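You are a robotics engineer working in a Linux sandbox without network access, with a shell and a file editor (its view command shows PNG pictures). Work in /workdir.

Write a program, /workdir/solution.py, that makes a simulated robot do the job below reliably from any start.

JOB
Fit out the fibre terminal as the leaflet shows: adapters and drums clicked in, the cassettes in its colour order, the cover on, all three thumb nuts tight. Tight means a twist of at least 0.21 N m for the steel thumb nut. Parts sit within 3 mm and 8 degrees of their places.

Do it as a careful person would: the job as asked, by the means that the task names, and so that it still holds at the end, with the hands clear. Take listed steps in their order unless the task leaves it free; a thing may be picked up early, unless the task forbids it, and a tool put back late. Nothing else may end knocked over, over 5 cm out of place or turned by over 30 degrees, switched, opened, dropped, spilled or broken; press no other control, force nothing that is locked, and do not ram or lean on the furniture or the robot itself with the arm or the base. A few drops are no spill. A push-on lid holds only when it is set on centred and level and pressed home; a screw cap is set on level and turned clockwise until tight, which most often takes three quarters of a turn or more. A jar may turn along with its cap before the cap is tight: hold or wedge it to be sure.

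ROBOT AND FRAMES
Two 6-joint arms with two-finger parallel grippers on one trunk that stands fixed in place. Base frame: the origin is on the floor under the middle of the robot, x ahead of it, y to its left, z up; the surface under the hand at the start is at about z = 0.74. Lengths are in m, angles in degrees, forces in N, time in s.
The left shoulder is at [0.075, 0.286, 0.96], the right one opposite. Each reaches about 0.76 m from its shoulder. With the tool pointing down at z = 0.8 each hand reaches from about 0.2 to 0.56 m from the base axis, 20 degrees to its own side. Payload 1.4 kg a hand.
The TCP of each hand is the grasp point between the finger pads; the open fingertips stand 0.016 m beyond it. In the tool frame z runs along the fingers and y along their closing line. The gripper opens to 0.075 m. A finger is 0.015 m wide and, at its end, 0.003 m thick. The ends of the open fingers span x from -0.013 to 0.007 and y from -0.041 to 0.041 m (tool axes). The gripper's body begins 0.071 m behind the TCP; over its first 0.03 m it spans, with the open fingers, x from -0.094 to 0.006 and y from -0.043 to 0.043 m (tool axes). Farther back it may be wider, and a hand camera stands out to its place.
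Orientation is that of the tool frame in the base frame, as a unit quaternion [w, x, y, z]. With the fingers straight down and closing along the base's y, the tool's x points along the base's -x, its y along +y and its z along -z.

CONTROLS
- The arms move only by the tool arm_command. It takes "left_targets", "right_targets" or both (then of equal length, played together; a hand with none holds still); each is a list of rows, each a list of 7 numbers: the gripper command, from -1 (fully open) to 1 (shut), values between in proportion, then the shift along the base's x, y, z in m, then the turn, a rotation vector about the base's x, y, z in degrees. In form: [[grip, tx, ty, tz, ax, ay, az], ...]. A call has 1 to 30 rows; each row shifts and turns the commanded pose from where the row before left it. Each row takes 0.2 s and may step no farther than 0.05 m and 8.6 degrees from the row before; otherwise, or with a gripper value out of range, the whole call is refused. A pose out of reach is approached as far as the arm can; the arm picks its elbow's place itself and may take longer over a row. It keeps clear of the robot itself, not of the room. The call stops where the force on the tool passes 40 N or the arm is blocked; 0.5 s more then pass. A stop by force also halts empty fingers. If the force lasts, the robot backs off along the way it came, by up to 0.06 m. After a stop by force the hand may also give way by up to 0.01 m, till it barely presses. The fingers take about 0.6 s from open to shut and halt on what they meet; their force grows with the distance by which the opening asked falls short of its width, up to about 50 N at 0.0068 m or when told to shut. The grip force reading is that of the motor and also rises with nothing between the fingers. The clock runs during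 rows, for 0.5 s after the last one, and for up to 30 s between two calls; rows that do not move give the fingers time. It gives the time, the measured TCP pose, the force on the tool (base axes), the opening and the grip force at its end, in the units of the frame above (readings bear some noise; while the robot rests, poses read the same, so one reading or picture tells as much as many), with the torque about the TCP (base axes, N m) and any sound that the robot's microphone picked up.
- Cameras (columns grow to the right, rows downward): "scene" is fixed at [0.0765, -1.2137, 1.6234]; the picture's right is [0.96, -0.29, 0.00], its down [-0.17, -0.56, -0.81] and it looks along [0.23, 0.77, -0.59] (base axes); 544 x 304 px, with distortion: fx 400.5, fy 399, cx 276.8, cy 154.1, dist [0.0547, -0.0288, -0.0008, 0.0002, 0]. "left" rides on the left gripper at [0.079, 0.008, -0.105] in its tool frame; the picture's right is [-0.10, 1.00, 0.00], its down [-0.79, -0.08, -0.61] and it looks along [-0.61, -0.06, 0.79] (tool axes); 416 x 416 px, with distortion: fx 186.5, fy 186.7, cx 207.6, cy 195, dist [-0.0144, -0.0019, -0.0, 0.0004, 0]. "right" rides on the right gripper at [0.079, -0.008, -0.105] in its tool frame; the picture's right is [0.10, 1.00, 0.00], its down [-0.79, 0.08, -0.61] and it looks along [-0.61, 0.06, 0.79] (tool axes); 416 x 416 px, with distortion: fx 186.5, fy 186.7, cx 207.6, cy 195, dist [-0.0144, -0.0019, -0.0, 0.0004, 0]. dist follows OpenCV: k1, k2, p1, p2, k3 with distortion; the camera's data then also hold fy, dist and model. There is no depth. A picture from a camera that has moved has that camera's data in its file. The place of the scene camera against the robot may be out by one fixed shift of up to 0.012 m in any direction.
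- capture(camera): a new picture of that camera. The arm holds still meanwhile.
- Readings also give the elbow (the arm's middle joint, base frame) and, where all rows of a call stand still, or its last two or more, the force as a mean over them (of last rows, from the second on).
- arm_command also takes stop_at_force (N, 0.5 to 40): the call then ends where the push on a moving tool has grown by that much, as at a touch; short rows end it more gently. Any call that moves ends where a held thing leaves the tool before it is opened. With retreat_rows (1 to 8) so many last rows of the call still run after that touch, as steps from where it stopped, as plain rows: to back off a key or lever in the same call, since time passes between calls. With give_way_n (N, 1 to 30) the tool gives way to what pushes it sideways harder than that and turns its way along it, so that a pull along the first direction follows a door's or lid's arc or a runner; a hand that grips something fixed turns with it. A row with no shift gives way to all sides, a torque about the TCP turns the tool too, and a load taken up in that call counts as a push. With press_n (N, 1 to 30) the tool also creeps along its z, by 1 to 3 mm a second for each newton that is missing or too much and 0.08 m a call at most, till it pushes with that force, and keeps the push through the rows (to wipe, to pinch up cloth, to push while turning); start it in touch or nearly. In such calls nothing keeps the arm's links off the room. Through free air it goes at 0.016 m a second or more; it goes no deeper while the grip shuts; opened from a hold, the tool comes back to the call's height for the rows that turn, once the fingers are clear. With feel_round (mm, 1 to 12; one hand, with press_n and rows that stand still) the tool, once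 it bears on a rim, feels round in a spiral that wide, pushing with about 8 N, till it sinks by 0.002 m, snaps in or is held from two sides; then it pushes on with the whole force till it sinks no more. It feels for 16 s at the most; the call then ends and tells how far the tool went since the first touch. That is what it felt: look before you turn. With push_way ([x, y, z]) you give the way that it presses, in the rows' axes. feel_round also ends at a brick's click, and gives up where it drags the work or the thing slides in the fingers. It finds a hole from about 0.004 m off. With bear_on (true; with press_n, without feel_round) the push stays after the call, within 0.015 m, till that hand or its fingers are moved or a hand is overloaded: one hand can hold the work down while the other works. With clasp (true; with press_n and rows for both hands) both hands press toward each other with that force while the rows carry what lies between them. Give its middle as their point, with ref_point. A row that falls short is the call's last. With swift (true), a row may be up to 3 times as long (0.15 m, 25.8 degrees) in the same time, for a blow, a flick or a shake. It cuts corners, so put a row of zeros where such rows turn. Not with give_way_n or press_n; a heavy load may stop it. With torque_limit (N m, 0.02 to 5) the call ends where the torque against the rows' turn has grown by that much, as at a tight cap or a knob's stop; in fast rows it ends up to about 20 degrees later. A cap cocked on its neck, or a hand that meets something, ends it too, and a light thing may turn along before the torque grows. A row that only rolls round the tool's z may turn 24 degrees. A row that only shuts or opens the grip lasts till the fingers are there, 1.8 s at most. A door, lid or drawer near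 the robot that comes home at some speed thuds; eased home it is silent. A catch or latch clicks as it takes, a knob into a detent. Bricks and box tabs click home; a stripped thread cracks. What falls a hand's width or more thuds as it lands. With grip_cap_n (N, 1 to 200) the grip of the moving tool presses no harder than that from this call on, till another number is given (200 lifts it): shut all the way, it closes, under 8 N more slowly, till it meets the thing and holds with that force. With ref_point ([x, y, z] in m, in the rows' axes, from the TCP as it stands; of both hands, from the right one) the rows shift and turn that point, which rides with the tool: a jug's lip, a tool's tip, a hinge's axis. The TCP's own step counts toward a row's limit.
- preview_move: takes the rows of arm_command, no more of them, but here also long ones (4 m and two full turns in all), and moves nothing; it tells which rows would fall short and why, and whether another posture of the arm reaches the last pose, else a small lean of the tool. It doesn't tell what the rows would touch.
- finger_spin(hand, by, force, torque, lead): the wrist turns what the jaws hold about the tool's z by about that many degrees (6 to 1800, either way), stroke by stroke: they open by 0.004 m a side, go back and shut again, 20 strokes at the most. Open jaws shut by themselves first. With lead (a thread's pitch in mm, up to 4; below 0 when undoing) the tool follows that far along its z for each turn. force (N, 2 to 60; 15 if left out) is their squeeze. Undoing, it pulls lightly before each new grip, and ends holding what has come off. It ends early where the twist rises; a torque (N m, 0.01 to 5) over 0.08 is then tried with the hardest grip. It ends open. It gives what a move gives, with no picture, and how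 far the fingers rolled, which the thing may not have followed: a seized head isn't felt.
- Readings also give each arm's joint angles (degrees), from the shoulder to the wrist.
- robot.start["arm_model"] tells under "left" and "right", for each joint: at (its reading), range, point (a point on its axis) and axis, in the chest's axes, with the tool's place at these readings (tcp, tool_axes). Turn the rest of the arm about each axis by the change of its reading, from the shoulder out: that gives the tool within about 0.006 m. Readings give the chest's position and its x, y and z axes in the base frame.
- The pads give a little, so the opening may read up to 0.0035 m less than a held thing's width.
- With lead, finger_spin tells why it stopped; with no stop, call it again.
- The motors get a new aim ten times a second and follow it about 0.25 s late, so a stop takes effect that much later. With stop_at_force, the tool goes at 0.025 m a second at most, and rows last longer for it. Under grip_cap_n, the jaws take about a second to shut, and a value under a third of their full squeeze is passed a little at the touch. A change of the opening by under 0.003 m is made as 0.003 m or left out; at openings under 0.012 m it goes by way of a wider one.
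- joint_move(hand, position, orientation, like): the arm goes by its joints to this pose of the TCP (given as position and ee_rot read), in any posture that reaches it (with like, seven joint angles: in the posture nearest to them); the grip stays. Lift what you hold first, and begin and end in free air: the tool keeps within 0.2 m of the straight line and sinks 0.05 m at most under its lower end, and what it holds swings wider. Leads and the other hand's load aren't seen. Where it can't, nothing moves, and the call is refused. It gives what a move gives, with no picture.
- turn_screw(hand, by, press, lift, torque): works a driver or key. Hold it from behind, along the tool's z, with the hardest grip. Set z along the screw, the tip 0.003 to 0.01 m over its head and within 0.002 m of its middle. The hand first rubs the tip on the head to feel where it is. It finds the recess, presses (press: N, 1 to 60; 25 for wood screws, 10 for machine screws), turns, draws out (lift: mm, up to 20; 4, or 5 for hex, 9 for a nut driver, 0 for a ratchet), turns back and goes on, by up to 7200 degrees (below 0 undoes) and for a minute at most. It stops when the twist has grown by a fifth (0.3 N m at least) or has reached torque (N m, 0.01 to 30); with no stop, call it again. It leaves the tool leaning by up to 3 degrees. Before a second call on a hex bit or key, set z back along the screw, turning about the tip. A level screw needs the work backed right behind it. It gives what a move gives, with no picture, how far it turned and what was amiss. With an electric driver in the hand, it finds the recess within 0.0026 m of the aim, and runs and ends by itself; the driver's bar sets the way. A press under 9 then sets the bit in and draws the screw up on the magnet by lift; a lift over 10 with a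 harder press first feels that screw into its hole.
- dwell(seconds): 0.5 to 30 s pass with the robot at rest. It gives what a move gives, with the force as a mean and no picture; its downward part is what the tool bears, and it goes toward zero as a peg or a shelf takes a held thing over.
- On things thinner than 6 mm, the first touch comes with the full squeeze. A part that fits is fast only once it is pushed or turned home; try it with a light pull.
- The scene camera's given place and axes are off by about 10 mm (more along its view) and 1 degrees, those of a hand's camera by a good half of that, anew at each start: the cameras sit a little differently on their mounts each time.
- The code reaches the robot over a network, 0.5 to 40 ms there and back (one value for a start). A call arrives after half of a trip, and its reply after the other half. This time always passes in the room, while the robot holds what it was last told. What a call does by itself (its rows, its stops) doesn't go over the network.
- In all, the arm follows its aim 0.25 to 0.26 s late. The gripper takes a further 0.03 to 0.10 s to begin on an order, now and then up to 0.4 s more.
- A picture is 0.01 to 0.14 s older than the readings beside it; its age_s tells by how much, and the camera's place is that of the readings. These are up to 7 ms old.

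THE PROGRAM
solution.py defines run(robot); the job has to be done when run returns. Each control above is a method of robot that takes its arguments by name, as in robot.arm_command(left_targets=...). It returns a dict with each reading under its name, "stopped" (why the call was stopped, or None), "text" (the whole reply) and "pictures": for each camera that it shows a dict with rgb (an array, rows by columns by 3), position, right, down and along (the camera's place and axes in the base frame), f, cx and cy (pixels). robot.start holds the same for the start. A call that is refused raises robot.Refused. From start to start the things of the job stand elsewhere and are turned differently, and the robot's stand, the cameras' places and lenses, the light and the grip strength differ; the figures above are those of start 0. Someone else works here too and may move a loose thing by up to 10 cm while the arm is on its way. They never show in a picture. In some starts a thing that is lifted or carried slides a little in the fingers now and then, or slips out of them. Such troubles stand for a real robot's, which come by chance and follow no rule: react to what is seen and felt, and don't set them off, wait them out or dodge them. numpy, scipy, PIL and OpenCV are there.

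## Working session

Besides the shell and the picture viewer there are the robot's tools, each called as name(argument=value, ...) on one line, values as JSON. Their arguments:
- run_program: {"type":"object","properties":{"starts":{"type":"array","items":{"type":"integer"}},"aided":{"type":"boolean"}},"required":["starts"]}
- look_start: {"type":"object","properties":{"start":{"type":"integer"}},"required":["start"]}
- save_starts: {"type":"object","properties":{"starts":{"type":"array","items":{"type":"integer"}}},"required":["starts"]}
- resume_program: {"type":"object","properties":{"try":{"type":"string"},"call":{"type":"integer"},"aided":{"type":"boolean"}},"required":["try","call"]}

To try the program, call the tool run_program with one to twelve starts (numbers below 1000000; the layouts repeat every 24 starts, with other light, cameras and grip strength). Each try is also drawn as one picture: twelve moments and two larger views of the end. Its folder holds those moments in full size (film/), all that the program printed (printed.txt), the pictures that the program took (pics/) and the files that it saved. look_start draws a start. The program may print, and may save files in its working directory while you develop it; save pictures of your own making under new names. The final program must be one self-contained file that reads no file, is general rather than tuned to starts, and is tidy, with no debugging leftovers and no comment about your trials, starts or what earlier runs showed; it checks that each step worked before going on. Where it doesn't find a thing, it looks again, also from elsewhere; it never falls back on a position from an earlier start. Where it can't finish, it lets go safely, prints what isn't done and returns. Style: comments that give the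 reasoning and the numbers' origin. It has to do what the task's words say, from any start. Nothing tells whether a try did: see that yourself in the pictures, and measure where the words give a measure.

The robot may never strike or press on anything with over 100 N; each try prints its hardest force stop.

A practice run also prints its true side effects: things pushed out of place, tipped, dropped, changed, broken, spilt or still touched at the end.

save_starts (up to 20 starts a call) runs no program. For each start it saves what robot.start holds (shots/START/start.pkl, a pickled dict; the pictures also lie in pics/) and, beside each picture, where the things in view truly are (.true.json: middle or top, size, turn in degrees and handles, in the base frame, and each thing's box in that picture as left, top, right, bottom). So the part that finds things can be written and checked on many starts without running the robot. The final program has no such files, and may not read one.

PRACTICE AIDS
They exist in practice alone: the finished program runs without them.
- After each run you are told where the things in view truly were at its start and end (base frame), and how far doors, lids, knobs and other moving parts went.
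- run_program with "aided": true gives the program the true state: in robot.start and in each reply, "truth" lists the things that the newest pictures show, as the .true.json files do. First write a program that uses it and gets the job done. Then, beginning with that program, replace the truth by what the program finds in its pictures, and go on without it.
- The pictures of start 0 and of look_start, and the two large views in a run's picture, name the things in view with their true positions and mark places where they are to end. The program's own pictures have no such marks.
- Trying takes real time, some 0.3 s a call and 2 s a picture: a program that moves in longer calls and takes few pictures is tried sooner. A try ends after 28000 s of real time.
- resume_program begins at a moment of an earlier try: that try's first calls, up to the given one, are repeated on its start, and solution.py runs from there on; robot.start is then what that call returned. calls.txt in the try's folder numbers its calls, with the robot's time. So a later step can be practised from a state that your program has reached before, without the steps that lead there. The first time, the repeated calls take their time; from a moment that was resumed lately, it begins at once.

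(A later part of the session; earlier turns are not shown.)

```bash
cd /workdir; cat src/f_bench.py
```

```text
# --------------------------------------------------------------- the bench

CROSSING = 112  # least height of a hand between places: the handle of the fitted cover is 90 high
SURE = 0.57  # true sightings of a part from close by score over 0.6, chance fits under 0.55


def misplaced(A, B):
    """How far the housing's corners lie apart at two poses, or at one and each of many."""
    return np.linalg.norm(apply(A, HOUSING.corners) - apply(B, HOUSING.corners), axis=-1).max(-1)


class Thing:
    """A part, at a pose on the bench or on its seat in the housing, or a fixture.

    The pose of a fallen part is an upright stand-in with the same middle and top.
    """

    def __init__(self, kind, pose, proven=False):
        self.kind, self.pose, self.seat = kind, pose, None
        self.proven = proven  # whether close pictures have left no doubt of it
        self.held = False
        self.former = []  # poses that it was moved away from
        self.lie = None  # of a fallen part: its true pose in the stand-in's axes
        self.base = None  # what it has fallen onto, if not the table: the housing or the loose cover

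    @property
    def ground(self):
        return 0.0 if not self.base else LID if self.base.kind is COVER else FLOOR

    @property
    def fallen(self):
        return self.lie is not None

    @property
    def place(self):
        """Its true pose, whichever way up it lies."""
        return self.pose @ self.lie if self.fallen else self.pose

    def gap(self, kind, poses):
        """Room in plan view between this thing and one of that kind at each pose, up to 80 mm."""
        room = np.minimum(self.kind.beyond(self.pose, poses[:, :3, 3]) - kind.radius, 80)
        near = room < 80
        inside = room[near] + kind.radius - kind.half.min()
        room[near] = np.minimum(kind.beyond(poses[near], apply(self.pose, self.kind.outline)).min(-1), inside)
        return np.minimum(room, 80)

    def hinders(self, kind, path, room):
        """Whether one of that kind comes nearer on its path than this room, and nearer than at its start."""
        gaps = self.gap(kind, path)
        return gaps.min() < min(room, gaps[0] - 2)


class Bench:
    """What is known of the work place, and how the cameras find it out."""

    def __init__(self, robot):
        self.arms = [Arm(robot, name) for name in SHOULDERS]
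        self.housing = Thing(HOUSING, flat(540, 0))  # only where to look first
        self.things = []
        self.mirages = []  # things that a closer look did not find
        self.tumbled = set()  # kinds of which the missing part may lie any way up
        self.fixtures = [Thing(TRUNK, np.eye(4))]
        self.strip = self.leaflet = self.table = None
        self.parked = set()
        self.surveys = 0

    @property
    def time(self):
        return max(arm.time for arm in self.arms)

    @property
    def loose(self):
        return [thing for thing in self.things if not (thing.seat or thing.held or thing.base)]

    @property
    def missing(self):
        return [kind for kind in KINDS if sum(thing.kind is kind for thing in self.things) < kind.count]

    @property
    def bases(self):
        """What a falling part may come to rest on."""
        return [self.housing] + [thing for thing in self.loose if thing.kind is COVER]

    def set_housing(self, pose):
        for thing in self.things:
            if thing.seat or thing.base is self.housing:
                thing.pose = pose @ (thing.seat.pose if thing.seat else inverse(self.housing.pose) @ thing.pose)
        self.housing.pose = pose

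    def assign(self, seat, thing):
        seat.thing, seat.fast, seat.tries = thing, False, 0
        thing.seat, thing.pose = seat, self.housing.pose @ seat.pose

    def forget(self, thing):
        self.things.remove(thing)
        if thing.seat:
            thing.seat.thing, thing.seat.fast = None, False

    def obstacles(self, *but):
        return [t for t in [self.housing] + self.things + self.fixtures if t not in but and not t.held]

    def screens(self, *but):
        """Things that may hide others from a camera."""
        return [(t.kind.shape, t.place) for t in self.things if t not in but and not t.held and t.kind is not COVER]

    def on_table(self, kind, poses):
        """How far the footprint lies inside the table's edges at each pose."""
        corners = apply(poses, kind.outline if kind.round else kind.corners)[..., :2]
        return np.minimum(corners - self.table[0], self.table[1] - corners).min((-1, -2))

    def clearance(self, arm, poses, opening, obstacles, own=None, lean=0.04):
        """The least room round the hand at each pose, beyond a margin, up to 8 mm.

        The margin is 1.5 mm at the fingertips and grows with the distance from
        them, for a tool that leans two degrees more than it should. If the hand comes
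        for a part of its own, nothing else may be between the jaws or hide it from the camera;
        but to get at one that has fallen onto something, the fingers may even brush that.
        """
        points = hand_points(opening, arm.mount)
        solid = len(points)
        if own and not own.base:
            jaws = np.transpose(mesh((-5, 5), span(opening / 2, 4), [10]))
            points = np.vstack([points, jaws, np.linspace((0, 0, -8), arm.mount[:3, 3], 16)])
        margin = (-1.5 if own and own.base else 1.5) + lean * np.linalg.norm(points - TIP[:3, 3], axis=1)
        world = apply(poses, points)
        room = np.where(points[:, 2] < 0, world[..., 2], np.inf)
        for thing in obstacles:
            hull = thing.kind.hull
            if len(poses) and apart(poses, thing.pose).min() < hull.radius + 200:
                local = apply(inverse(thing.place), world)
                near = ((local > hull.low - 15) & (local < hull.high + 15)).all(-1)
                near[:, solid:] &= thing is not own
                room[near] = np.minimum(room[near], hull.distance(local[near]))
        return np.minimum((room - margin).min(1), 8)

    # ---- moving a camera about

    def look(self, arm):
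        return arm.look([(t.kind.hull if t.kind is COVER else t.kind.shape, t.place) for t in self.obstacles()])

    def travel(self, arm, goal, opening=None):
        """Take one hand to a pose, with the other out of its way."""
        for other in self.arms:
            if other is not arm:
                self.park(other)
        self.parked.discard(arm)
        # At the crossing height the leaflet has leant 40 mm back from its foot.
        fence = apply(self.leaflet.pose, LEAFLET.outline)[:, 0].min() + 20 if self.leaflet else np.inf
        arm.cross(goal, CROSSING, fence, opening)

    def park(self, arm):
        if arm not in self.parked:
            arm.cross(frame([270, 420 * arm.side, 230], pointing(25 * DEG * arm.side, 0)), CROSSING, np.inf)
            self.parked.add(arm)

    def vantages(self, arm, target, distances):
        """Poses that show the target from these distances, 16 degrees from the tool's z,
        in the half of the picture that the fingers leave free; also their tilts and rolls."""
        heading = np.arctan2(*(target - arm.shoulder)[1::-1])
        yaw, tilt, roll, distance = mesh(heading + span(30, 30) * DEG, np.arange(0, 41, 8) * DEG,
                                         span(90, 30) * DEG, distances)
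        R = pointing(yaw, tilt, roll)
        sight = arm.mount[:3, 3] + np.outer(distance, [-np.sin(16 * DEG), 0, np.cos(16 * DEG)])
        poses = frame(target - np.einsum("nij,nj->ni", R, sight), R)
        good = (arm.leeway(poses) > 5) & (poses[:, 2, 3] > CROSSING) & (poses[:, 1, 3] * arm.side > -170)
        good[good] = self.clearance(arm, raised(poses[good], -25), WIDEST, self.obstacles()) > 5
        return poses[good], tilt[good], roll[good]

    def look_at(self, arm, target, distance, turn=0.0):
        """A picture of the target from as steeply above as may be, with a roll near turn (degrees)."""
        poses, tilt, roll = self.vantages(arm, np.asarray(target, float), np.multiply(distance, [1, 1.2, 1.5, 1.9]))
        if not len(poses):
            raise Trouble(f"the {arm.name} camera cannot get a view")
        far = np.linalg.norm(poses[:, :3, 3] - target, axis=1)
        best = poses[np.argmin(tilt / DEG + 0.25 * abs(roll / DEG - turn) + 0.15 * far)]
        self.travel(arm, best, None if arm.thing else WIDEST)
        return self.look(arm)

    def nearest_arm(self, point):
        return min(self.arms, key=lambda arm: abs(arm.shoulder[1] - point[1]) + 80 * (arm in self.parked))

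    # ---- the housing, and the arms' errors

    @property
    def covered(self):
        return any(thing.seat and thing.kind is COVER for thing in self.things)

    def sight_housing(self, shot, reach, others=()):
        """The housing as this picture shows it near where it is expected, or None."""
        # The cover dims the housing's own edges, so under it the coloured parts are fitted too.
        # In milky reflections as few as 0.4 of all edges are then found, and 0.3 by chance.
        dimmed = 0.16 * (self.covered or any(thing.held and thing.kind is COVER for thing in self.things))
        inside = [thing for thing in self.things if dimmed and thing.seat and (thing.seat.fast or thing.kind is COVER)]
        shape = assembly(*(thing.seat for thing in inside))
        others = self.screens(*inside) + list(others)
        best = (None, 0)
        for reach in sorted({reach, 25}):
            pose, share = refind_housing(shot, self.housing.pose, reach, others, shape=shape)
            DEV.fit(shot, 'closed' if self.covered else 'housing', pose, share)  #dbg
            DEV('housing', DEV.six(step_to(self.housing.pose, pose)), share)  #dbg
            # A fit that barely moves the housing needs less evidence than one that does.
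            moved_by = misplaced(pose, self.housing.pose)
            level = not self.table or (abs(pose[2, 3]) < 12 and pose[2, 2] > np.cos(3 * DEG))
            merit = level * (share + dimmed - (0.54 if moved_by < 7 else 0.63))
            best = max(best, (pose, merit), key=lambda result: result[1])
            if merit > 0.14 + dimmed / 2:
                break
        return best[0]

    def seek_housing(self, arm):
        """Look for the housing from one place after another; the picture and its pose in it."""
        for dx, dy, turn in ((0, 0, 0), (0, 0, -60), (-70, 50, 30), (70, -50, -30), (-70, -70, 0), (70, 70, 60)):
            shot = self.look_at(arm, self.housing.pose[:3, 3] + [dx, dy, 0], 360, turn * arm.side)
            pose = self.sight_housing(shot, 25)
            pose = find_housing(shot) if pose is None else pose
            if pose is not None:
                self.set_housing(levelled(pose))
                return shot, pose
        raise Trouble("the housing is not to be seen")

    def calibrate(self):
        """Find each arm's joint offsets from views of the housing in very different postures."""
        sightings = []
        for arm in self.arms:
            shot = Shot(arm.robot.start["pictures"][arm.name], arm)
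            arm.balance = arm.balance * shot.white_balance()
            arm.find_fingers([shot])
        for arm in self.arms:
            shot, pose = self.seek_housing(arm)
            own = [(shot, inverse(shot.pose) @ pose)]
            poses = self.vantages(arm, self.housing.pose[:3, 3], (270, 350))[0]
            angles = backward(arm.shoulder, poses)[0] * [3, 2, 2, 1.5, 1.5, 0.5]  # by their usual ranges
            chosen = [np.linalg.norm(angles - angles.mean(0), axis=1).argmax()]
            while len(chosen) < 7:
                chosen.append(np.linalg.norm(angles[:, None] - angles[chosen], axis=2).min(1).argmax())
            for i in sorted(chosen, key=lambda i: angles[i, 5] * arm.side):
                self.fit_arms(sightings + own)
                self.travel(arm, poses[i])
                shot = self.look(arm)
                pose = self.sight_housing(shot, 25)
                pose = find_housing(shot) if pose is None else pose
                if pose is not None:
                    own.append((shot, inverse(shot.pose) @ pose))
            arm.find_fingers([shot for shot, _ in own])
            sightings += own
        self.fit_arms(sightings)

    def fit_arms(self, sightings):
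        """Joint offsets, camera leans and the housing's place that best explain the sightings.

        A sighting is good to about 1 mm and 0.25 degrees, and one far off counts for little.
        Offsets are expected within 3 degrees, a camera's lean about the fingertips within 0.4.
        """
        def unpack(x):
            for arm, part in zip(self.arms, x[3:].reshape(2, 9)):
                arm.offsets, arm.lean = part[:6], part[6:]
            return flat(*x[:3])

        def misses(x):
            housing = unpack(x)
            steps = [step_to(housing, shot.arm.true_pose(shot.q) @ shot.arm.mount @ seen) for shot, seen in sightings]
            steps = np.array(steps) / np.repeat([1, 0.25 * DEG], 3)
            size = (steps ** 2).mean(1, keepdims=True) / 6 + 1e-9
            steps *= np.sqrt(np.log1p(size) / size)
            return np.r_[steps.ravel(), x[3:] / np.tile(np.repeat([3, 0.4], [6, 3]) * DEG, 2)]

        x = np.concatenate([self.housing.pose[:2, 3], [yaw_of(self.housing.pose)]]
                           + [np.r_[arm.offsets, arm.lean] for arm in self.arms])
        result = least_squares(misses, x, x_scale=np.r_[100, 100, np.ones(19)], method="lm", xtol=1e-4, ftol=1e-4)
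        self.set_housing(unpack(result.x))
        DEV('fit_arms', len(sightings), result.x[:2], result.x[2:] / DEG, 'rms', np.sqrt((result.fun[:-18].reshape(-1, 6) ** 2).mean(1)))  #dbg

    # ---- the table and the loose parts

    def survey(self):
        """Pictures of the whole table. Each further survey takes them from other places."""
        x, y, turn = ((0, 0, 0), (-50, 70, 60), (50, -60, -60), (0, 110, -30))[self.surveys % 4]
        self.surveys += 1
        places = ((500, 130), (340, 130), (340, 400), (500, 400), (660, 400), (660, 130))
        return [self.look_at(arm, [a + x, (b + y) * arm.side, 0], 330, turn)
                for arm in sorted(self.arms, key=lambda arm: arm in self.parked) for a, b in places]

    def map_table(self, shots):
        """Find the table's edges, the dark strip and the leaflet, steep views counting most."""
        xs, ys = np.arange(150, 1000, 3), np.arange(-800, 800, 3)

        def level(z):
            return np.stack(np.broadcast_arrays(xs[:, None], ys, z), -1)

        def share(colour, z):
            grid, votes, weights = level(z), 0, 1e-4
            for shot in shots:
                way = shot.pose[:3, 3] - grid
                weight = shot.shows(grid) * (way[..., 2] / np.linalg.norm(way, axis=-1)) ** 8
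                votes = votes + weight * shot.sample(shot.pixels(grid), shot.colours[colour].astype(np.float32))
                weights = weights + weight
            return votes / weights

        bare = share("table", 0)
        front = xs[np.argmax(bare[:, abs(ys) < 450].mean(1) > 0.5)]
        sides = ys[bare[(xs > front) & (xs < front + 450)].mean(0) > 0.5]
        self.table = [[front, sides.min()], [front + 640, sides.max()]]
        # The strip lies along the front edge, and the leaflet stands at the back. Unlike
        # the black parts, the strip is narrow; and nowhere along it does the table show.
        depth = (xs[:, None] - front) * (ys > sides.min() + 20) * (ys < sides.max() - 20)
        depth = depth * (HOUSING.beyond(self.housing.pose, level(0)) > 15)
        flanks = np.roll(bare, 6, 0) * np.roll(bare, -6, 0)
        narrow = share("black", STRIP.height) * (0.3 + flanks) + 0.5 * share("green", 17) - 1.5 * bare
        narrow = np.where((depth > 30) & (depth < 130), narrow, -1)
        self.strip = Thing(STRIP, best_oblong(narrow, xs, ys, STRIP.half - [0, 2], (6, 12), 90 + span(4, 1)))
        taken = (1 - 2 * bare) * (depth > 390) * (depth < 640)
        self.leaflet = Thing(LEAFLET, best_oblong(taken, xs, ys, LEAFLET.half - [5, 0], (0, 20), -90 + span(12, 1.5)))
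        self.fixtures[1:] = [self.strip, self.leaflet]
        DEV('table', np.ravel(self.table), 'strip', DEV.xyw(self.strip.pose), 'leaflet', DEV.xyw(self.leaflet.pose))  #dbg

    def rests(self, kind, pose):
        """How a part at about this pose may be lying: as it is or, if it is an adapter,
        flat on the table, flat across the strip, or leaning on the strip's end."""
        along, across, _ = (inverse(self.strip.pose) @ pose)[:3, 3]
        past_end = abs(along) - STRIP.half[0]
        if kind not in (SINGLE, TWIN) or abs(across) > 20 or past_end > 25:
            return [pose]
        square = yaw_of(pose) + wrapped(yaw_of(self.strip.pose) - yaw_of(pose), np.pi)
        rests = [flat(*pose[:2, 3], yaw, STRIP.height) for yaw in (yaw_of(pose), square) if past_end < 10]
        if past_end > -15:
            outward = np.sign(along * np.cos(square - yaw_of(self.strip.pose)))
            rests += [flat(*pose[:2, 3], square, 6) @ frame(R=rot(1, outward * tilt * DEG)) for tilt in (16, 25)]
        return rests + [levelled(pose)] * bool(past_end > 0)

    def sight(self, shot, kind, pose, reach, others, akin=True):
        """A loose part's pose in a picture, within reach of a guess, and how sure that is (up to 1).

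        It is sought by its colours and, as glare may bleach them, then by its edges.
        """
        poses = around(pose, span(reach, max(2, reach / 10)), [0] if kind.round else span(reach / 2, 3))
        found = self.sight_at(shot, kind, best_painted(shot, kind, poses, others, akin)[0], others, akin)
        if found[1] < SURE and reach > 5:
            pose = poses[shot.scan(kind.shape, poses, others).argmax()]
            found = max(found, self.sight_at(shot, kind, pose, others, akin), key=lambda result: result[1])
        return found

    def sight_at(self, shot, kind, pose, others, akin):
        results = []
        for rest in self.rests(kind, pose):
            level = rest[2, 2] > np.cos(8 * DEG)
            rest = slid_along_view(shot, pose, step_to(pose, rest))
            turns = [0] if kind.round else span(min(8, 400 / kind.radius), 1.5)
            poses = around(rest, span(4, max(1, kind.radius / 80)), turns)
            found, share = shot.search(kind.shape, poses, STANDING if level else LEANING, others)
            match = paint_match(shot, kind, found[None], others, akin)[0][0]
            DEV.fit(shot, kind.name, found, share, f'm{match:.2f}')  #dbg
            # The fit may have drifted along the view, and a round part's turn means nothing.
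            found = slid_along_view(shot, found, np.r_[found[:3, :3].T @ UP * (rest - found)[2, 3], 0, 0, 0])
            found = frame(found[:3, 3], rest[:3, :3]) if kind.round else levelled(found, rest[2, 3]) if level else found
            # Edges and colours should agree, but very good edges will do alone. The cover's are faint.
            share += 0.15 * (kind is COVER)
            results.append((found, np.clip(match + 0.1, share - 0.3, share) + 0.05 * level))
        return max(results, key=lambda result: result[1])

    def take_stock(self, shots, least=0.0, close=False):
        """Add the parts that these pictures show, with at least this merit, and that are not yet known.

        A true part shows in most of the pictures that have its place in view, though up to
        30 mm elsewhere; steep views count most.
        """
        def weight(shot, pose):
            return (1 + (apart(shot.pose, pose) / shot.pose[2, 3]) ** 2) ** -2

        def namesakes(pose):
            near = [min(spots[shot], key=lambda s: apart(s[1], pose), default=None) for shot in shots]
            return [(shot, s) for shot, s in zip(shots, near) if s and apart(s[1], pose) < 30]

        def support(pose):
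            votes = {shot: match for shot, (match, _) in namesakes(pose)}
            views = [shot for shot in shots if shot in votes or paint_match(shot, kind, pose[None], screens)[1][0] > 1]
            weights = [weight(shot, pose) for shot in views]
            return np.average([votes.get(shot, 0) for shot in views] + [0], weights=weights + [0.1])

        def claim(pose):
            for shot, taken in namesakes(pose):
                spots[shot] = [s for s in spots[shot] if s is not taken]

        def trust(pose):
            return 0.6 ** sum(t.kind is kind and apart(t.pose, pose) < 20 for t in self.mirages)

        # Upside down, a small part has much the same colours, so it is left to a closer search.
        for kind in (kind for kind in self.missing if kind not in self.tumbled):
            known = [thing for thing in self.things if thing.kind is kind]
            screens = self.screens(*known) + [(HOUSING.shape, self.housing.pose)]
            spots = {shot: spot(shot, kind, 0, screens) for shot in shots}
            for thing in known:
                claim(thing.pose)
            found = []
            while len(found) < kind.count - len(known) + 2:
                rated = [(support(pose) * match ** 0.5 * trust(pose), weight(shot, pose), shot, pose)
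                         for shot in shots for match, pose in spots[shot] if self.is_vacant(kind, pose)]
                score, _, shot, pose = max(rated, key=lambda r: r[0] * r[1] ** 0.3, default=(0, 0, 0, 0))
                if score < 0.25:
                    break
                claim(pose)
                pose, sureness = self.sight(shot, kind, pose, 4, screens, akin=False)
                DEV.stock(kind, score, pose, sureness)  #dbg
                if sureness > max(0.42, least / score):
                    found.append((score * sureness, Thing(kind, pose, proven=close and sureness > 0.8)))
            for _, thing in sorted(found, key=lambda f: -f[0]):
                if kind in self.missing and self.is_vacant(kind, thing.pose):
                    self.things.append(thing)

    def is_vacant(self, kind, pose):
        """Whether a part could lie here: on the table, and not in something else."""
        others = [t for t in self.obstacles() if t is not self.strip or kind not in (SINGLE, TWIN)]
        return self.on_table(kind, pose) > -15 - kind.radius / 4 and all(
            t.gap(kind, pose[None])[0] > -7 - kind.radius / 8 and t.kind.beyond(t.pose, pose[:3, 3]) > 6
            for t in others)

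    # ---- fallen parts

    def clues(self, shots, kind, but=None):
        """The first picture that shows the housing places it, and the others are brought into agreement."""
        sightings = [(shot, self.sight_housing(shot, 15))
                     for shot in shots if shot.shows(self.housing.pose[None, :3, 3])[0]]
        for i, (shot, pose) in enumerate(sighting for sighting in sightings if sighting[1] is not None):
            self.set_housing(self.housing.pose if i else levelled(pose))
            shot.pose, shot.tool = self.housing.pose @ inverse(pose) @ [shot.pose, shot.tool]
        return [Clues(shot, kind, self.obstacles(but)) for shot in shots]

    def suspects(self, clues, place, reach, count):
        """Points within reach of a place where a fallen part may be, the likeliest first."""
        kind = clues[0].kind
        points = np.transpose(mesh(span(reach, 4), span(reach, 4), (8, 16, 26, 38, 52, 68, 84))) + place
        # From afar, the grey floor beyond the table's edges looks like steel.
        inside = np.minimum(points[:, :2] - self.table[0], self.table[1] - points[:, :2]).min(1)
        points = points[inside > (reach - 140) / 14]
        low, high = np.transpose(resting_heights(self.bases, points))
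        points = points[(points[:, 2] > low) & (points[:, 2] < high + 15)]
        points = points[LEAFLET.beyond(self.leaflet.pose, points) > -20]
        votes, views = np.sum([clue.votes(points) for clue in clues], 0)
        scores, found = votes / (views + 1) - points[:, 2] / 1500, []
        for mirage in (thing for thing in self.mirages if thing.kind is kind and thing.fallen):
            scores[apart(frame(points), mirage.pose) < 15] *= 0.6
        while len(found) < count and scores.max(initial=0) > 0.1:
            found.append(points[scores.argmax()])
            DEV('suspect', found[-1], scores.max())  #dbg
            scores[np.linalg.norm((points - found[-1]) * [1, 1, 0.4], axis=1) < 8 + kind.radius] = 0
        return found

    def hunt(self, kind, place, shots):
        """The pose of a fallen part in pictures of a place from three sides, or None.

        Steel hardly stands out from the housing, but round parts are quick to try at many places.
        True finds are more than 0.5 sure in the two better pictures, chance fits less.
        """
        clues = self.clues(shots, kind)
        points = self.suspects(clues, place, 140, 14 if kind.round else 3)
        if not points:
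            return None
        pose = best_lie(clues, points, all_attitudes(kind), max(6, 0.4 * kind.radius), self.bases)
        DEV('lie', kind.name, DEV.xyw(pose), [round(float(clue.sureness(pose)), 2) for clue in clues])  #dbg
        return pose if np.mean(sorted(clue.sureness(pose) for clue in clues)[1:]) > 0.5 else None

    def sight_fallen(self, shot, thing, reach):
        """Like sight, for the stand-in of a fallen part."""
        clue, = self.clues([shot], thing.kind, thing)
        lie, offsets = thing.place, span(reach - 4, 10)
        middle = apply(lie, thing.kind.middle)
        pose = best_lie([clue], middle + patch(offsets, offsets, 0), [lie[:3, :3]], 6, self.bases)
        return moved(thing.pose, apply(pose, thing.kind.middle) - middle), clue.sureness(pose) + 0.12
```

```bash
cd /workdir; sed -n 1,330p src/g_hands.py
```

```text
# ---------------------------------------------------------------- handling

Grip = namedtuple("Grip", "cost arm hold heading blockers")
GAPE, RELEASE = 14, 9  # how much wider than a part the jaws open to take it, and to leave it
# The jaws fix a part but for a slide between the pads and a pitch about their closing line.
# Spreads in level axes at the pads: for fitting a picture, and of what is likely to be the case.
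BETWEEN_PADS = np.array([8, 0.4, 8, 0.5 * DEG, 15 * DEG, 1 * DEG])
AS_TAKEN = np.array([3, 0.5, 1.5, 0.3 * DEG, 1.2 * DEG, 0.5 * DEG])
AS_BEFORE = np.array([0.3, 0.2, 0.5, 0.2 * DEG, 1 * DEG, 0.2 * DEG])
SLID = np.array([5, 0.5, 6, 0.3 * DEG, 12 * DEG, 0.5 * DEG])
SEATED = np.array([0.4, 0.4, 5, 2 * DEG, 2 * DEG, 1 * DEG])
TIGHT = 0.38  # N m: the 0.21 asked for, and a margin for the joints' friction
ASIDES = (0, 0, 1.5, -1.5, 3, -3)  # of one landing after another
OVER_POSTS = 86  # a part's underside at this height clears all of the open housing


def tool_for(grip, pose):
    return pose @ flat(0, 0, grip.heading) @ grip.hold.pose


def tip_height(tool):
    return apply(tool, FINGERTIPS)[..., 2].min(-1)


class Handling(Bench):
    """The motions: take, put down, fit, press, screw, rake and slide."""

    def __init__(self, robot):
        super().__init__(robot)
        self.lost = None  # the part that has just gone missing
        self.housing_in_doubt = False
        self.taken_from = None  # where the part in hand lay
        self.engaged = None  # the seat that it has touched

    # ---- seeing what is at hand

    def refind(self, shot, thing, reach, least=SURE):
        """Take a loose part's pose from this picture. One that is not there is forgotten."""
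        if thing.fallen:
            pose, sureness = self.sight_fallen(shot, thing, reach)
        else:
            pose, sureness = self.sight(shot, thing.kind, thing.pose, reach, self.screens(thing))
        DEV('refind', thing.kind.name, DEV.six(step_to(thing.pose, pose)), sureness)  #dbg
        # Shade and blur lower the score, so less will do for a proven part that has kept its place.
        agrees = thing.proven and sureness > 0.33 + apart(pose, thing.pose) / 150
        if sureness < least and not agrees:
            self.disbelieve(thing, "is not where it was")
        thing.pose = pose if sureness > SURE or agrees else thing.pose

    def disbelieve(self, thing, why, tumbled=False):
        self.mirages += [thing] * thing.kind.small
        self.lose(thing, why, tumbled)

    def lose_sight(self, thing, tumbled=False):
        self.forget(thing)
        self.lost = thing
        if thing.kind.small and (tumbled or thing.fallen):
            self.tumbled.add(thing.kind)

    def lose(self, thing, why, tumbled=False):
        self.lose_sight(thing, tumbled)
        raise Trouble(f"the {thing.kind.name} {why}")

    def refind_neighbours(self, shot, thing):
        """Places from different pictures disagree by up to 15 mm, too much for the fingers' room."""
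        for other in self.loose + [self.strip]:
            if other is not thing and not other.fallen and other.gap(thing.kind, thing.pose[None])[0] < 45:
                pose, sureness = self.sight(shot, other.kind, other.pose, 14, self.screens(other))
                if sureness > SURE and apart(pose, thing.pose) > 15:
                    other.pose = pose
        if self.housing.gap(thing.kind, thing.pose[None])[0] < 45:
            pose = self.sight_housing(shot, 15)
            self.set_housing(self.housing.pose if pose is None else levelled(pose))
        if thing.kind is NUT and not thing.fallen and STRIP.beyond(self.strip.pose, thing.pose[:3, 3]) < 3:
            self.disbelieve(thing, "is only a screw of the strip")

    def check_grip(self, arm, shot):
        """Measure the held part, which may have slid in the fingers or out of them.
        False if the picture should show it and does not."""
        if arm.opening < arm.hold.width - 7:
            self.dropped(arm)
        kind, fresh = arm.thing.kind, arm.seen is None
        core = apply(arm.load, kind.corners / 2 + kind.height / 4 * UP)
        if arm.thing.fallen or (not fresh and shot.shows(core, self.screens()).sum() < 0.7 * shot.shows(core).sum()):
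            return True
        pads = frame([0, 0, 8], pointing(0, arm.hold.tilt * DEG).T)
        part = inverse(pads) @ (arm.grip if fresh else arm.seen)
        spread = [step_to(part, nudged(np.eye(4), step) @ part) for step in np.diag(BETWEEN_PADS)]

        def search(xs, zs, pitches):
            x, z, pitch = mesh(xs, zs, np.multiply(pitches, DEG))
            poses = shot.tool @ pads @ frame(np.c_[x, 0 * x, z], rot(1, pitch)) @ part
            pose, share = shot.search(kind.shape, poses, spread, tries=2)
            change = step_to(np.eye(4), inverse(shot.tool @ pads) @ pose @ inverse(part))
            return share - 0.006 * np.linalg.norm(change[:3]) - 0.002 * abs(change[4]) / DEG, change, pose

        near = search(span(4, 0.7) if fresh else [0], [0], [0])
        far = search(span(12, 1), span(10, 2), span(6, 1.5) if kind is COVER else span(24, 4))
        merit, change, pose = far if far[0] > near[0] + 0.05 else near
        DEV.fit(shot, kind.name, pose, merit, 'grip')  #dbg
        if merit > 0.35:
            sight = (inverse(pads) @ arm.mount)[:3, 3]
            if fresh:  # a part that looks smaller than it is seems too far off, and all seem 0.8 mm too high
                change[:3] += sight * kind.shrink / kind.radius + [0, 0, 0.8]
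            step = self.believed(change, kind, sight, AS_TAKEN if fresh else AS_BEFORE)
            DEV('grip', kind.name, arm.opening, DEV.six(change), near[0], far[0], '=>', DEV.six(step))  #dbg
            move = nudged(pads, step) @ inverse(pads)
            arm.grip, arm.seen = move @ arm.grip, inverse(shot.tool) @ pose if fresh else move @ arm.seen
        else:  #dbg
            DEV('grip unseen', kind.name, arm.opening, near[0], far[0])  #dbg
        arm.thing.pose = arm.load
        return merit > 0.35

    @staticmethod
    def believed(change, kind, sight, usual):
        """The likeliest true step behind one that a picture shows: a usual one or, once in twenty, a slide.

        A picture places a part to 0.5 mm across the line of sight; its distance and tilt
        it judges by the outline, and so the worse the smaller the part is.
        """
        noise = np.diag(np.repeat([0.5, 45 * DEG / kind.radius], 3) ** 2)
        noise[:3, :3] += np.outer(sight, sight) / (sight @ sight) * (0.5 + 15 / kind.radius) ** 2
        options = []
        for spread, odds in ((usual, 1), (SLID, 0.05)):
            total = noise + np.diag(spread ** 2)
            pull = np.linalg.solve(total, change)
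            options.append((change @ pull + np.linalg.slogdet(total)[1] - 2 * np.log(odds), spread ** 2 * pull))
        return min(options, key=lambda option: option[0])[1]

    def dropped(self, arm):
        thing = arm.thing
        thing.pose, arm.thing, arm.weight = arm.load, None, 0.0
        self.lose(thing, "has left the fingers", tumbled=True)

    def check_housing(self, shot, reach, others=()):
        """Take the housing's pose as this arm sees it, so that the arm's own errors drop out."""
        pose = self.sight_housing(shot, reach, others)
        if pose is None:
            self.housing_in_doubt = True
            raise Trouble("the housing is not where it was")
        self.set_housing(pose)

    def observe(self, arm, reach):
        """Measure the held part and the housing in one picture."""
        shot = self.look(arm)
        if not self.check_grip(arm, shot):
            raise Trouble(f"the {arm.thing.kind.name} does not sit well in the fingers")
        self.check_housing(shot, reach, [(arm.thing.kind.shape, arm.load)])
        DEV.truly(self, arm)  #dbg

    # ---- taking and putting down

    def take(self, thing, grip):
        arm, hold, kind = grip.arm, grip.hold, thing.kind
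        opening = min(hold.width + GAPE, WIDEST)
        near = kind.height - hold.tip + 5
        self.travel(arm, raised(tool_for(grip, thing.pose), near + 40), opening)
        for reach in (24, 6):
            shot, before = self.look(arm), thing.pose
            self.refind(shot, thing, reach, -1 if thing.proven and reach == 6 else SURE)
            if reach > 6:
                self.refind_neighbours(shot, thing)
            elif hold.tilt > 35:  # in so flat a view, 2 mm of height look like 10 of distance
                thing.pose = before
            # A round part, or one turned by half a turn, may come back with another heading.
            grip = grip._replace(heading=grip.heading + self.same_heading(kind, before, thing.pose))
            tool = tool_for(grip, thing.pose)
            if arm.leeway(tool) < -4 or self.clearance(arm, tool[None], opening, self.obstacles(), thing)[0] < -2:
                raise Trouble(f"the {kind.name} cannot be taken as planned")
            arm.settle(raised(tool, near), (1.5, 1.5, 2.5), 3)
        # The fingertips feel for the table, or the cover's top, which pictures place less well.
        ground = thing.pose[2, 3] + LID if kind is COVER else thing.ground
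        gap, error = tip_height(tool) - ground, 0
        sunk = raised(tool, -gap)
        if gap < 3 or (gap < 25 and self.clearance(arm, sunk[None], opening, self.obstacles(thing))[0] > -1):
            arm.touch(raised(sunk, -1))
            error = np.clip(tip_height(arm.tool) - ground + 0.5, -7, 7)
        if gap > 0.6:
            arm.settle(raised(tool, error), (2, 2, 1), 3)
        part = raised(thing.pose @ flat(0, 0, grip.heading), error)
        self.grasp(arm, thing, hold, part)
        DEV('took', kind.name, 'error', error, arm.opening, DEV.six(step_to(inverse(hold.pose), arm.grip)))  #dbg
        self.lift(arm)
        if not self.check_grip(arm, self.look(arm)):
            raise Trouble(f"the {kind.name} does not sit well in the fingers")

    def lift(self, arm):
        """Raise a part by 35 mm. The soft arm trails by up to 10, at full stretch by 20;
        with the housing in tow by 25, and by more on something fixed."""
        start = arm.goal
        with contextlib.suppress(Stopped):
            arm.line(raised(start, 35))
        DEV('lifted', arm.thing.kind.name, arm.tool[2, 3] - start[2, 3])  #dbg
        near = self.housing.gap(arm.thing.kind, self.taken_from[None])[0] < 12
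        if arm.tool[2, 3] - start[2, 3] < (17 if near else 8):
            thing, self.housing_in_doubt = arm.thing, True
            arm.touch(start, 0)
            self.let_go(arm)
            self.disbelieve(thing, "does not come free")

    @staticmethod
    def same_heading(kind, before, after):
        turn = yaw_of(before) - yaw_of(after)
        return turn if kind.round else np.pi * np.round(turn / np.pi)

    def grasp(self, arm, thing, hold, part):
        """Shut the jaws on a part at this pose. They centre it and turn it square to them."""
        arm.jaws(SHUT, grip_cap_n=200)
        if abs(arm.opening - hold.width + 1) > hold.slack:
            arm.jaws(hold.width + GAPE)
            arm.line(raised(arm.goal, 40))
            self.disbelieve(thing, "was not gripped properly", tumbled=True)
        ideal = inverse(hold.pose)
        free = [0, 1, 1, 1, 0, 0] if hold.turn else [1, 0, 1, 0, 1, 0]
        arm.grip = nudged(ideal, step_to(ideal, inverse(arm.tool) @ part) * free)
        if thing.fallen:
            hold.release.width, arm.grip = arm.opening + 1, inverse(hold.release.pose)
        arm.thing, arm.hold, arm.seen = thing, hold.release, None
        thing.held, thing.base, thing.proven = True, None, False
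        arm.weight = 3.0 * (thing.kind is COVER)  # the other parts weigh next to nothing
        self.taken_from, self.engaged = levelled(part), None

    def let_go(self, arm, seat=None):
        """Open, on the table or on a seat, and rise clear of the part."""
        thing, arm.weight = arm.thing, 0.0
        thing.pose, thing.held, arm.thing = levelled(arm.load), False, None
        if seat:
            self.assign(seat, thing)
        arm.jaws(arm.hold.width + (RELEASE if seat else GAPE))
        arm.line(raised(arm.goal, max(thing.kind.height - arm.hold.tip, 0) + 35))

    def put(self, arm, pose):
        """Stand the held part on the table."""
        thing = arm.thing
        self.travel(arm, raised(pose @ inverse(arm.grip), 45))
        self.check_grip(arm, self.look(arm))
        tool = pose @ inverse(arm.grip)
        arm.settle(raised(tool, 12), (3, 3, 3), 2)
        arm.touch(raised(tool, -2), 2)
        self.let_go(arm)
        if thing.fallen:
            return self.lose_sight(thing)
        self.refind(self.look(arm), thing, 12)

    # ---- fitting

    def place_of(self, seat, heading):
        return self.housing.pose @ seat.pose @ flat(0, 0, heading)

    def over(self, seat, grip, height=0.0):
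        """The tool pose that has the held part so high over its seat."""
        return raised(self.place_of(seat, grip.heading) @ inverse(grip.arm.grip), height)

    def offset(self, seat, grip):
        return step_to(self.place_of(seat, grip.heading), grip.arm.load)

    def bring(self, seat, grip):
        """Carry the held part to above the housing, and check that it can go down from there."""
        arm, high = grip.arm, max(OVER_POSTS - seat.pose[2, 3], seat.depth + 22)
        self.travel(arm, self.over(seat, grip, high))
        self.observe(arm, 15)
        tool = self.over(seat, grip)
        room = self.clearance(arm, tool[None], arm.hold.width + RELEASE, self.obstacles(), lean=0.02)[0]
        if arm.leeway(tool) < 0 or room < -2.5:
            DEV('cannot', arm.leeway(tool), room)  #dbg
            raise Trouble(f"the {seat.name} cannot be fitted as it is held")
        arm.settle(self.over(seat, grip, high - 8), (2, 2, 3), 2)

    def land(self, seat, grip, aside=0.0):
        """Measure again from just above the guides, and set the part on them, so far aside
        along the tool's x, which pictures judge least well."""
        def tool(height):
            return self.over(seat, grip, seat.depth + height) @ frame([aside, 0, 0])

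        grip.arm.settle(tool(6), tries=2)
        self.observe(grip.arm, 5)
        grip.arm.settle(tool(5), tries=2)
        self.engaged = seat
        grip.arm.touch(tool(-3), 2 if seat.kind is NUT else 3)
        DEV('landed', DEV.six(self.offset(seat, grip)), 'depth', seat.depth)  #dbg

    def fit(self, seat, grip):
        """Bring the held part to its seat, ease it into the guides, and press it home."""
        arm = grip.arm

        def height():
            return self.offset(seat, grip)[2]

        self.bring(seat, grip)
        for i, aside in enumerate(ASIDES):
            # Pictures misjudge heights by up to 3 mm, so a part that stays a little high is given credit.
            entered = max(seat.depth - 5.5, 2.5) + 0.7 * min(i, 2)
            self.land(seat, grip, aside)
            for force, sense in ((1.5, 1), (2.2, -1), (2.9, 1)):
                if height() > entered:
                    tool = self.over(seat, grip, min(height(), seat.depth) - 3) @ frame([aside, 0, 0])
                    self.wiggle(arm, tool, force, sense)
                    DEV('wiggled', DEV.six(self.offset(seat, grip)))  #dbg
            if height() <= entered:
                # So far down, a part is either in its guides or 9 mm or more beside them.
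                self.observe(arm, 2.5)
                DEV('inside', DEV.six(self.offset(seat, grip)))  #dbg
                if height() <= entered + 1.5 and np.hypot(*self.offset(seat, grip)[:2]) < 6.5:
                    break
        else:
            raise Trouble(f"the {seat.name} does not enter its guides")
        # The guides now tell the part's place better than any picture.
        middle = apply(self.place_of(seat, grip.heading), height() * UP)
        arm.grip = inverse(arm.tool) @ frame(middle, arm.load[:3, :3])
        arm.touch(self.over(seat, grip))
        if height() > 3.5 and seat.push:
            self.wiggle(arm, self.over(seat, grip, -4), 2.5, 1)
        clicked = self.press(arm, self.over(seat, grip), seat.push)
        self.let_go(arm, seat)
        self.inspect(arm, seat)
        seat.fast = seat.fast and clicked

    def wiggle(self, arm, tool, force, sense):
        """Push down with 3 N while a sideways force goes round twice and the part turns a
        little to and fro. This overcomes friction, and the guides' bevels do the rest."""
        centre = frame((tool @ arm.grip)[:3, 3])
        aims = []
        for i, way in enumerate(np.tile(circle(6)[::sense], (2, 1))):
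            turn = 0 if arm.thing.kind.round else np.sin(i * np.pi / 2) * min(1.5 * DEG, 1.5 / arm.thing.kind.radius)
            aims.append(arm.aim_for(centre @ flat(0, 0, turn) @ inverse(centre) @ tool, force * way - 3 * UP))
        arm.goal = tool
        arm.play(aims + [arm.aim_for(tool, -3 * UP)])
```

```bash
cd /workdir; sed -n 330,620p src/g_hands.py
```

```text
    def press(self, arm, tool, push):
        """Press with the given force or, without one, harder and harder till it clicks."""
        arm.heard, arm.goal = "", tool
        try:
            for force in [push] if push else (15, 21, 26, 30, 34, 37):
                arm.line(tool, force, stride=12)
                DEV('push', force, (arm.tool - tool)[:3, 3], arm.force, arm.heard)  #dbg
                if "snap" in arm.heard:
                    break
            arm.line(tool, 1.5, stride=25)
        except Trouble:
            DEV('press stopped', sys.exc_info()[1], arm.heard)  #dbg
            if arm.thing and arm.opening < arm.hold.width - 7:
                self.dropped(arm)
        return bool(push) or "snap" in arm.heard

    def on_seat(self, shot, seat):
        """How far off its seat a picture shows a part, and the share of its edges that agree."""
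        thing = seat.thing
        others = self.screens(thing) + [(HOUSING.shape, self.housing.pose)]
        heights = np.arange(-1, seat.depth + 2)[:, None]
        pose, share = shot.search(seat.kind.shape, raised(thing.pose, heights), SEATED, others)
        DEV.fit(shot, seat.kind.name, pose, share, 'seated')  #dbg
        return step_to(thing.pose, pose), share

    def seen_seated(self, shot, seat, reach):
        """The share of a seated part's edges that a picture shows, and its height; None without the housing."""
        pose = self.sight_housing(shot, reach)
        if pose is not None:
            self.set_housing(pose)
            miss, share = self.on_seat(shot, seat)
            DEV('INSPECT', seat.name, DEV.six(miss), share)  #dbg
            self.set_housing(levelled(pose))
            return share, miss[2]

    def inspect(self, arm, seat):
        """Check that a part sits on its seat, if need be from two more sides; it is fast if it is also right down.

        Seated parts show over 0.6 of their edges, tipped ones under 0.45.
        """
        seat.fast, seen = False, None
        for turn in (None, 50, -50):
            shot = self.look(arm) if turn is None else self.look_at(arm, seat.thing.pose[:3, 3], 190, turn)
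            seen = self.seen_seated(shot, seat, 7.5 if turn is None else 15) or seen
            if seen and seen[0] > 0.53:
                seat.fast = seen[1] < 2.5
                return
        if seen is None:
            self.housing_in_doubt = True
            raise Trouble("the housing is not where it was")
        self.lose(seat.thing, "is not on its seat", tumbled=True)

    def poke(self, seat, arm, tool):
        """Press a part home with the shut fingertips; tool is in the axes of the housing."""
        self.travel(arm, raised(self.housing.pose @ tool, OVER_POSTS - tip_height(tool)), 30)
        self.check_housing(self.look(arm), 15)
        arm.settle(raised(self.housing.pose @ tool, 25), (2, 2, 3), 2)
        self.check_housing(self.look(arm), 5)
        arm.settle(raised(self.housing.pose @ tool, 10), opening=SHUT)
        arm.touch(self.housing.pose @ tool)
        clicked = self.press(arm, self.housing.pose @ tool, seat.push)
        arm.line(raised(arm.goal, 40), opening=60)
        self.inspect(arm, seat)
        return clicked

    # ---- thumb nuts

    def stroke(self, seat, grip):
        """The headings about the grip's own that are in reach and clear, in clockwise order."""
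        headings = grip.heading - span(105, 7.5) * DEG
        tools = self.place_of(seat, headings) @ grip.hold.pose
        room = self.clearance(grip.arm, tools, grip.hold.width + GAPE, self.obstacles(seat.thing))
        bad = (grip.arm.access(tools) < 6) | (room < -0.5)
        middle = len(headings) // 2
        bad[middle - 3:middle + 4] = False
        runs = np.cumsum(bad)
        DEV('stroke', headings[(runs == runs[middle]) & ~bad][[0, -1]] / DEG, grip.heading / DEG, grip.hold.tilt)  #dbg
        return headings[(runs == runs[middle]) & ~bad]

    def twirl(self, seat, arm, headings, pose, down=0.0, **options):
        """Turn the whole hand about the stud; pose is the tool's on the seat, at heading zero."""
        tools = self.place_of(seat, headings) @ pose
        arm.goal = tools[-1]
        arm.play([arm.aim_for(tool, -down * UP) for tool in tools], **options)

    def start_thread(self, seat, grip):
        """Set the held nut on its stud and turn it till a light pull no longer lifts it off.

        A miss tends to cock the nut in the fingers, so after three it is better taken anew.
        """
        arm, headings = grip.arm, self.stroke(seat, grip)
        headings = headings[np.sort(np.argsort(abs(headings - grip.heading))[:16])]
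        first, last = grip._replace(heading=headings[0]), grip._replace(heading=headings[-1])
        self.bring(seat, first)
        for aside in ASIDES[1:4]:
            self.land(seat, first, aside)
            pose = frame([0, 0, seat.depth - 3]) @ inverse(arm.grip) @ frame([aside, 0, 0])
            for force, sense in ((1.2, 1), (2.2, -1), (3, 1)):
                self.wiggle(arm, self.place_of(seat, headings[0]) @ pose, force, sense)
                DEV('wiggled', DEV.six(self.offset(seat, first)))  #dbg
                if self.offset(seat, first)[2] < seat.depth - 1.5:  # the stud's tip goes 2 mm into the hole
                    break
            if self.offset(seat, first)[2] < 1.5:  # it has slid off the stud
                arm.line(raised(arm.goal, 12))
                continue
            self.twirl(seat, arm, headings, pose, 3)
            DEV('turned', DEV.six(self.offset(seat, last)))  #dbg
            if self.threaded(seat, last):
                break
            self.twirl(seat, arm, headings[::-1], raised(pose, 17))
        else:
            raise Trouble(f"the {seat.name} does not take its thread")
        arm.touch(self.over(seat, last, seat.depth - 2), 0)
        self.let_go(arm, seat)
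        seat.turns = THREAD

    def threaded(self, seat, grip):
        """Whether the held nut stays down under a pull.

        Asking for 14 mm more pulls with 3 to 7 N, which the housing's weight withstands. At full
        stretch, friction alone may keep the hand down, so more is asked for till the force shows.
        """
        for more in (14, 20, 26):
            grip.arm.line(self.over(seat, grip, seat.depth + more))
            self.observe(grip.arm, 5)
            DEV('pulled', DEV.six(self.offset(seat, grip)), grip.arm.force, grip.arm.wrench[:3])  #dbg
            x, y, z = self.offset(seat, grip)[:3]
            if z > seat.depth + 4 or np.hypot(x, y) > 5:
                return False
            if grip.arm.force[2] < -2.5:
                break
        return True

    def screw(self, seat, grip):
        """Run a nut down, and tighten it.

        On the way down the jaws squeeze so lightly that they slip when the nut arrives.
        """
        arm, hold = grip.arm, grip.hold
        headings, pose, wide = self.stroke(seat, grip), raised(hold.pose, 2), hold.width + 12

        def surround(heading):
            self.travel(arm, raised(self.place_of(seat, heading) @ pose, 40), wide)
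            self.follow_nut(self.look(arm), seat, 15)
            arm.settle(self.place_of(seat, heading) @ pose, (1.5, 1.5, 2), 3)

        def turn(headings, squeeze, torque, down=0.0):
            """Whether the twist grew by so much (N m) on the way."""
            arm.jaws(SHUT, grip_cap_n=squeeze)
            if abs(arm.opening - hold.width + 1) > 5:
                arm.jaws(wide)
                self.lose(seat.thing, "is not between the jaws", tumbled=True)
            try:
                if down:
                    arm.line(arm.goal, down, stride=12)
                self.twirl(seat, arm, headings, pose, down, torque_limit=torque)
                if down:
                    arm.line(arm.goal, stride=12)
            except Stopped as stop:
                DEV('turn stopped', stop, yaw_of(inverse(self.place_of(seat, headings[0]) @ pose) @ arm.tool) / DEG)  #dbg
                return "torque" in str(stop)
            finally:
                DEV('turn', squeeze, arm.opening, arm.moment[2], arm.wrench[[0, 1, 2, 5]])  #dbg
                arm.jaws(wide)
            return False

        surround(headings[0])
        for _ in range(int(seat.turns * 2 * np.pi / np.ptp(headings)) + 1):
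            turn(headings, 8, 0.15)
            seat.turns = max(seat.turns - np.ptp(headings) / (2 * np.pi), 0.5)
            if not arm.in_step:
                break
            self.twirl(seat, arm, headings[::-1], pose)
            self.follow_nut(self.look(arm), seat, 5)
            if apart(arm.tool, self.place_of(seat, headings[0]) @ pose) > 3.5:
                arm.settle(self.place_of(seat, headings[0]) @ pose, (1.5, 1.5, 2), 3)
        # One degree a row, or the late stop would add much to the twist. The push keeps
        # the housing from turning along.
        start = grip.heading + 15 * DEG
        surround(start)
        tight = turn(start - np.arange(30) * 1.0 * DEG, 200, TIGHT, 14)
        DEV.nut(self, seat, grip, surround, turn, start, tight)  #dbg
        arm.line(raised(arm.goal, 35))
        self.inspect(arm, seat)
        # Pictures judge a nut's height to 3 mm only, so one that has twice been tight is taken to be down.
        seat.tries += tight
        seat.fast = tight and (seat.fast or seat.tries > 1)

    def follow_nut(self, shot, seat, reach):
        """The housing may creep under the strokes. Where too little of it shows, it
        will do that the nut is still seen on its place."""
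        pose = self.sight_housing(shot, reach)
        if pose is not None:
            self.set_housing(pose)
            DEV('height', DEV.six(self.on_seat(shot, seat)[0])[2])  #dbg
        elif self.on_seat(shot, seat)[1] < 0.5:
            self.housing_in_doubt = True
            raise Trouble("the housing is not where it was")

    # ---- sliding things on the table

    def rake(self, thing, arm, tool, shift):
        """Press the shut fingertips on a part, and draw it along by so much."""
        self.travel(arm, raised(tool, 45), 50)
        point = apply(inverse(thing.pose), apply(tool, TIP[:3, 3]))
        shot, before = self.look(arm), thing.pose
        self.refind(shot, thing, 24, 0.35 if thing.kind is COVER else SURE)  # from aside it hardly shows
        self.refind_neighbours(shot, thing)
        after = thing.pose @ flat(0, 0, self.same_heading(thing.kind, before, thing.pose))
        tool = moved(tool, apply(after, point) - apply(before, point))
        if self.clearance(arm, raised(tool, 4)[None], SHUT, self.obstacles(thing))[0] < -2:
            raise Trouble(f"the {thing.kind.name} cannot be drawn as planned")
        arm.settle(raised(tool, 14), (2, 2, 3), 3, opening=SHUT)
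        length = np.linalg.norm(shift)
        tools = [moved(tool, shift * share - UP) for share in np.linspace(0, 1, int(length / 8) + 2)]
        push = 0.5 * shift / length - UP  # the table rubs with about half the load
        # With its aim 90 mm beyond the tool, the robot takes the arm to be blocked.
        down = min(7 if thing.kind is COVER else 3, 65 / max(arm.give(pose, push) for pose in tools))
        arm.touch(raised(tool, -1), down)
        with contextlib.suppress(Stopped):  # part of the way is a gain too
            arm.play([arm.aim_for(pose, down * push) for pose in tools])
        DEV('raked', thing.kind.name, shift, DEV.six(step_to(tools[-1], arm.tool)))  #dbg
        thing.pose, arm.goal = moved(thing.pose, (arm.tool - tool)[:3, 3] * [1, 1, 0]), arm.tool
        self.lose_sight(thing, tumbled=thing.kind.tall)
        arm.line(raised(arm.goal, 45))

    def slide(self, grip, path):
        """Take the housing by a wall and slide it through these poses."""
        arm = grip.arm
        self.travel(arm, raised(tool_for(grip, self.housing.pose), OVER_POSTS - 16), grip.hold.width + 20)
        for reach, height in ((15, 26), (5, 0)):
            self.check_housing(self.look(arm), reach)
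            if apart(self.housing.pose, path[0]) > 20:
                raise Trouble("the housing has moved")
            arm.settle(raised(tool_for(grip, self.housing.pose), height), (2, 2, 2), 3)
        held, height = inverse(self.housing.pose) @ arm.tool, arm.tool[2, 3]
        try:
            arm.jaws(SHUT, grip_cap_n=200)
            held = inverse(self.housing.pose) @ arm.tool
            if arm.opening < grip.hold.width + 4:
                self.tow(arm, held, path)
        finally:  # however that ended, the pull is eased off and the jaws open before the hand rises
            self.set_housing(levelled(arm.tool @ inverse(held)))
            arm.goal, self.housing_in_doubt = arm.tool, True
            arm.line(raised(arm.goal, min(height - arm.goal[2, 3], 0)))
            arm.jaws(grip.hold.width + 20)
            arm.line(raised(arm.goal, OVER_POSTS - 16))
        self.check_housing(self.look(arm), 25)
        self.set_housing(levelled(self.housing.pose))
        self.housing_in_doubt = False

    def tow(self, arm, held, path):
        """The housing trails the soft arm by up to 25 mm, and by more only if it has caught.
        At the end, the aim is set beyond by what is still missing."""
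        for stage in (path[i:i + 4] for i in range(0, len(path) - 1, 3)):
            now = self.drag(arm, held, stage)
            DEV('towed', misplaced(now, stage[-1]))  #dbg
            if misplaced(now, stage[-1]) > 38:
                raise Trouble("the housing has caught on something")
        goal = path[-1]
        for _ in range(2):
            DEV('slid', DEV.xyw(path[0]), DEV.xyw(path[-1]), DEV.xyw(now), arm.opening, arm.wrench)  #dbg
            further = goal @ inverse(now) @ path[-1]
            if 6 < misplaced(now, path[-1]) < 30 and arm.leeway(further @ held) > -5:
                now, goal = self.drag(arm, held, [goal, further]), further

    def drag(self, arm, held, path):
        """Go through these poses of the housing, and tell where it has got to.
        Friction at its four corners, 4.5 N in all, is in part made up for in advance."""
        feet, aims = HOUSING.corners[::2], []
        for a, b in zip(path, path[1:]):
            ways = apply(b, feet) - apply(a, feet)
            forces = 2.5 / 4 * ways / (np.linalg.norm(ways, axis=1, keepdims=True) + 1)
            for pose in (between(a, b, share) for share in (1 / 3, 2 / 3, 1)):
                tool = raised(pose, self.housing.pose[2, 3]) @ held
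                twist = np.cross(apply(pose, feet) - tool[:3, 3], forces)[:, 2].sum()
                aims.append(arm.aim_for(tool, forces.sum(0), twist))
        arm.play(aims)
        return levelled(arm.tool @ inverse(held))
```

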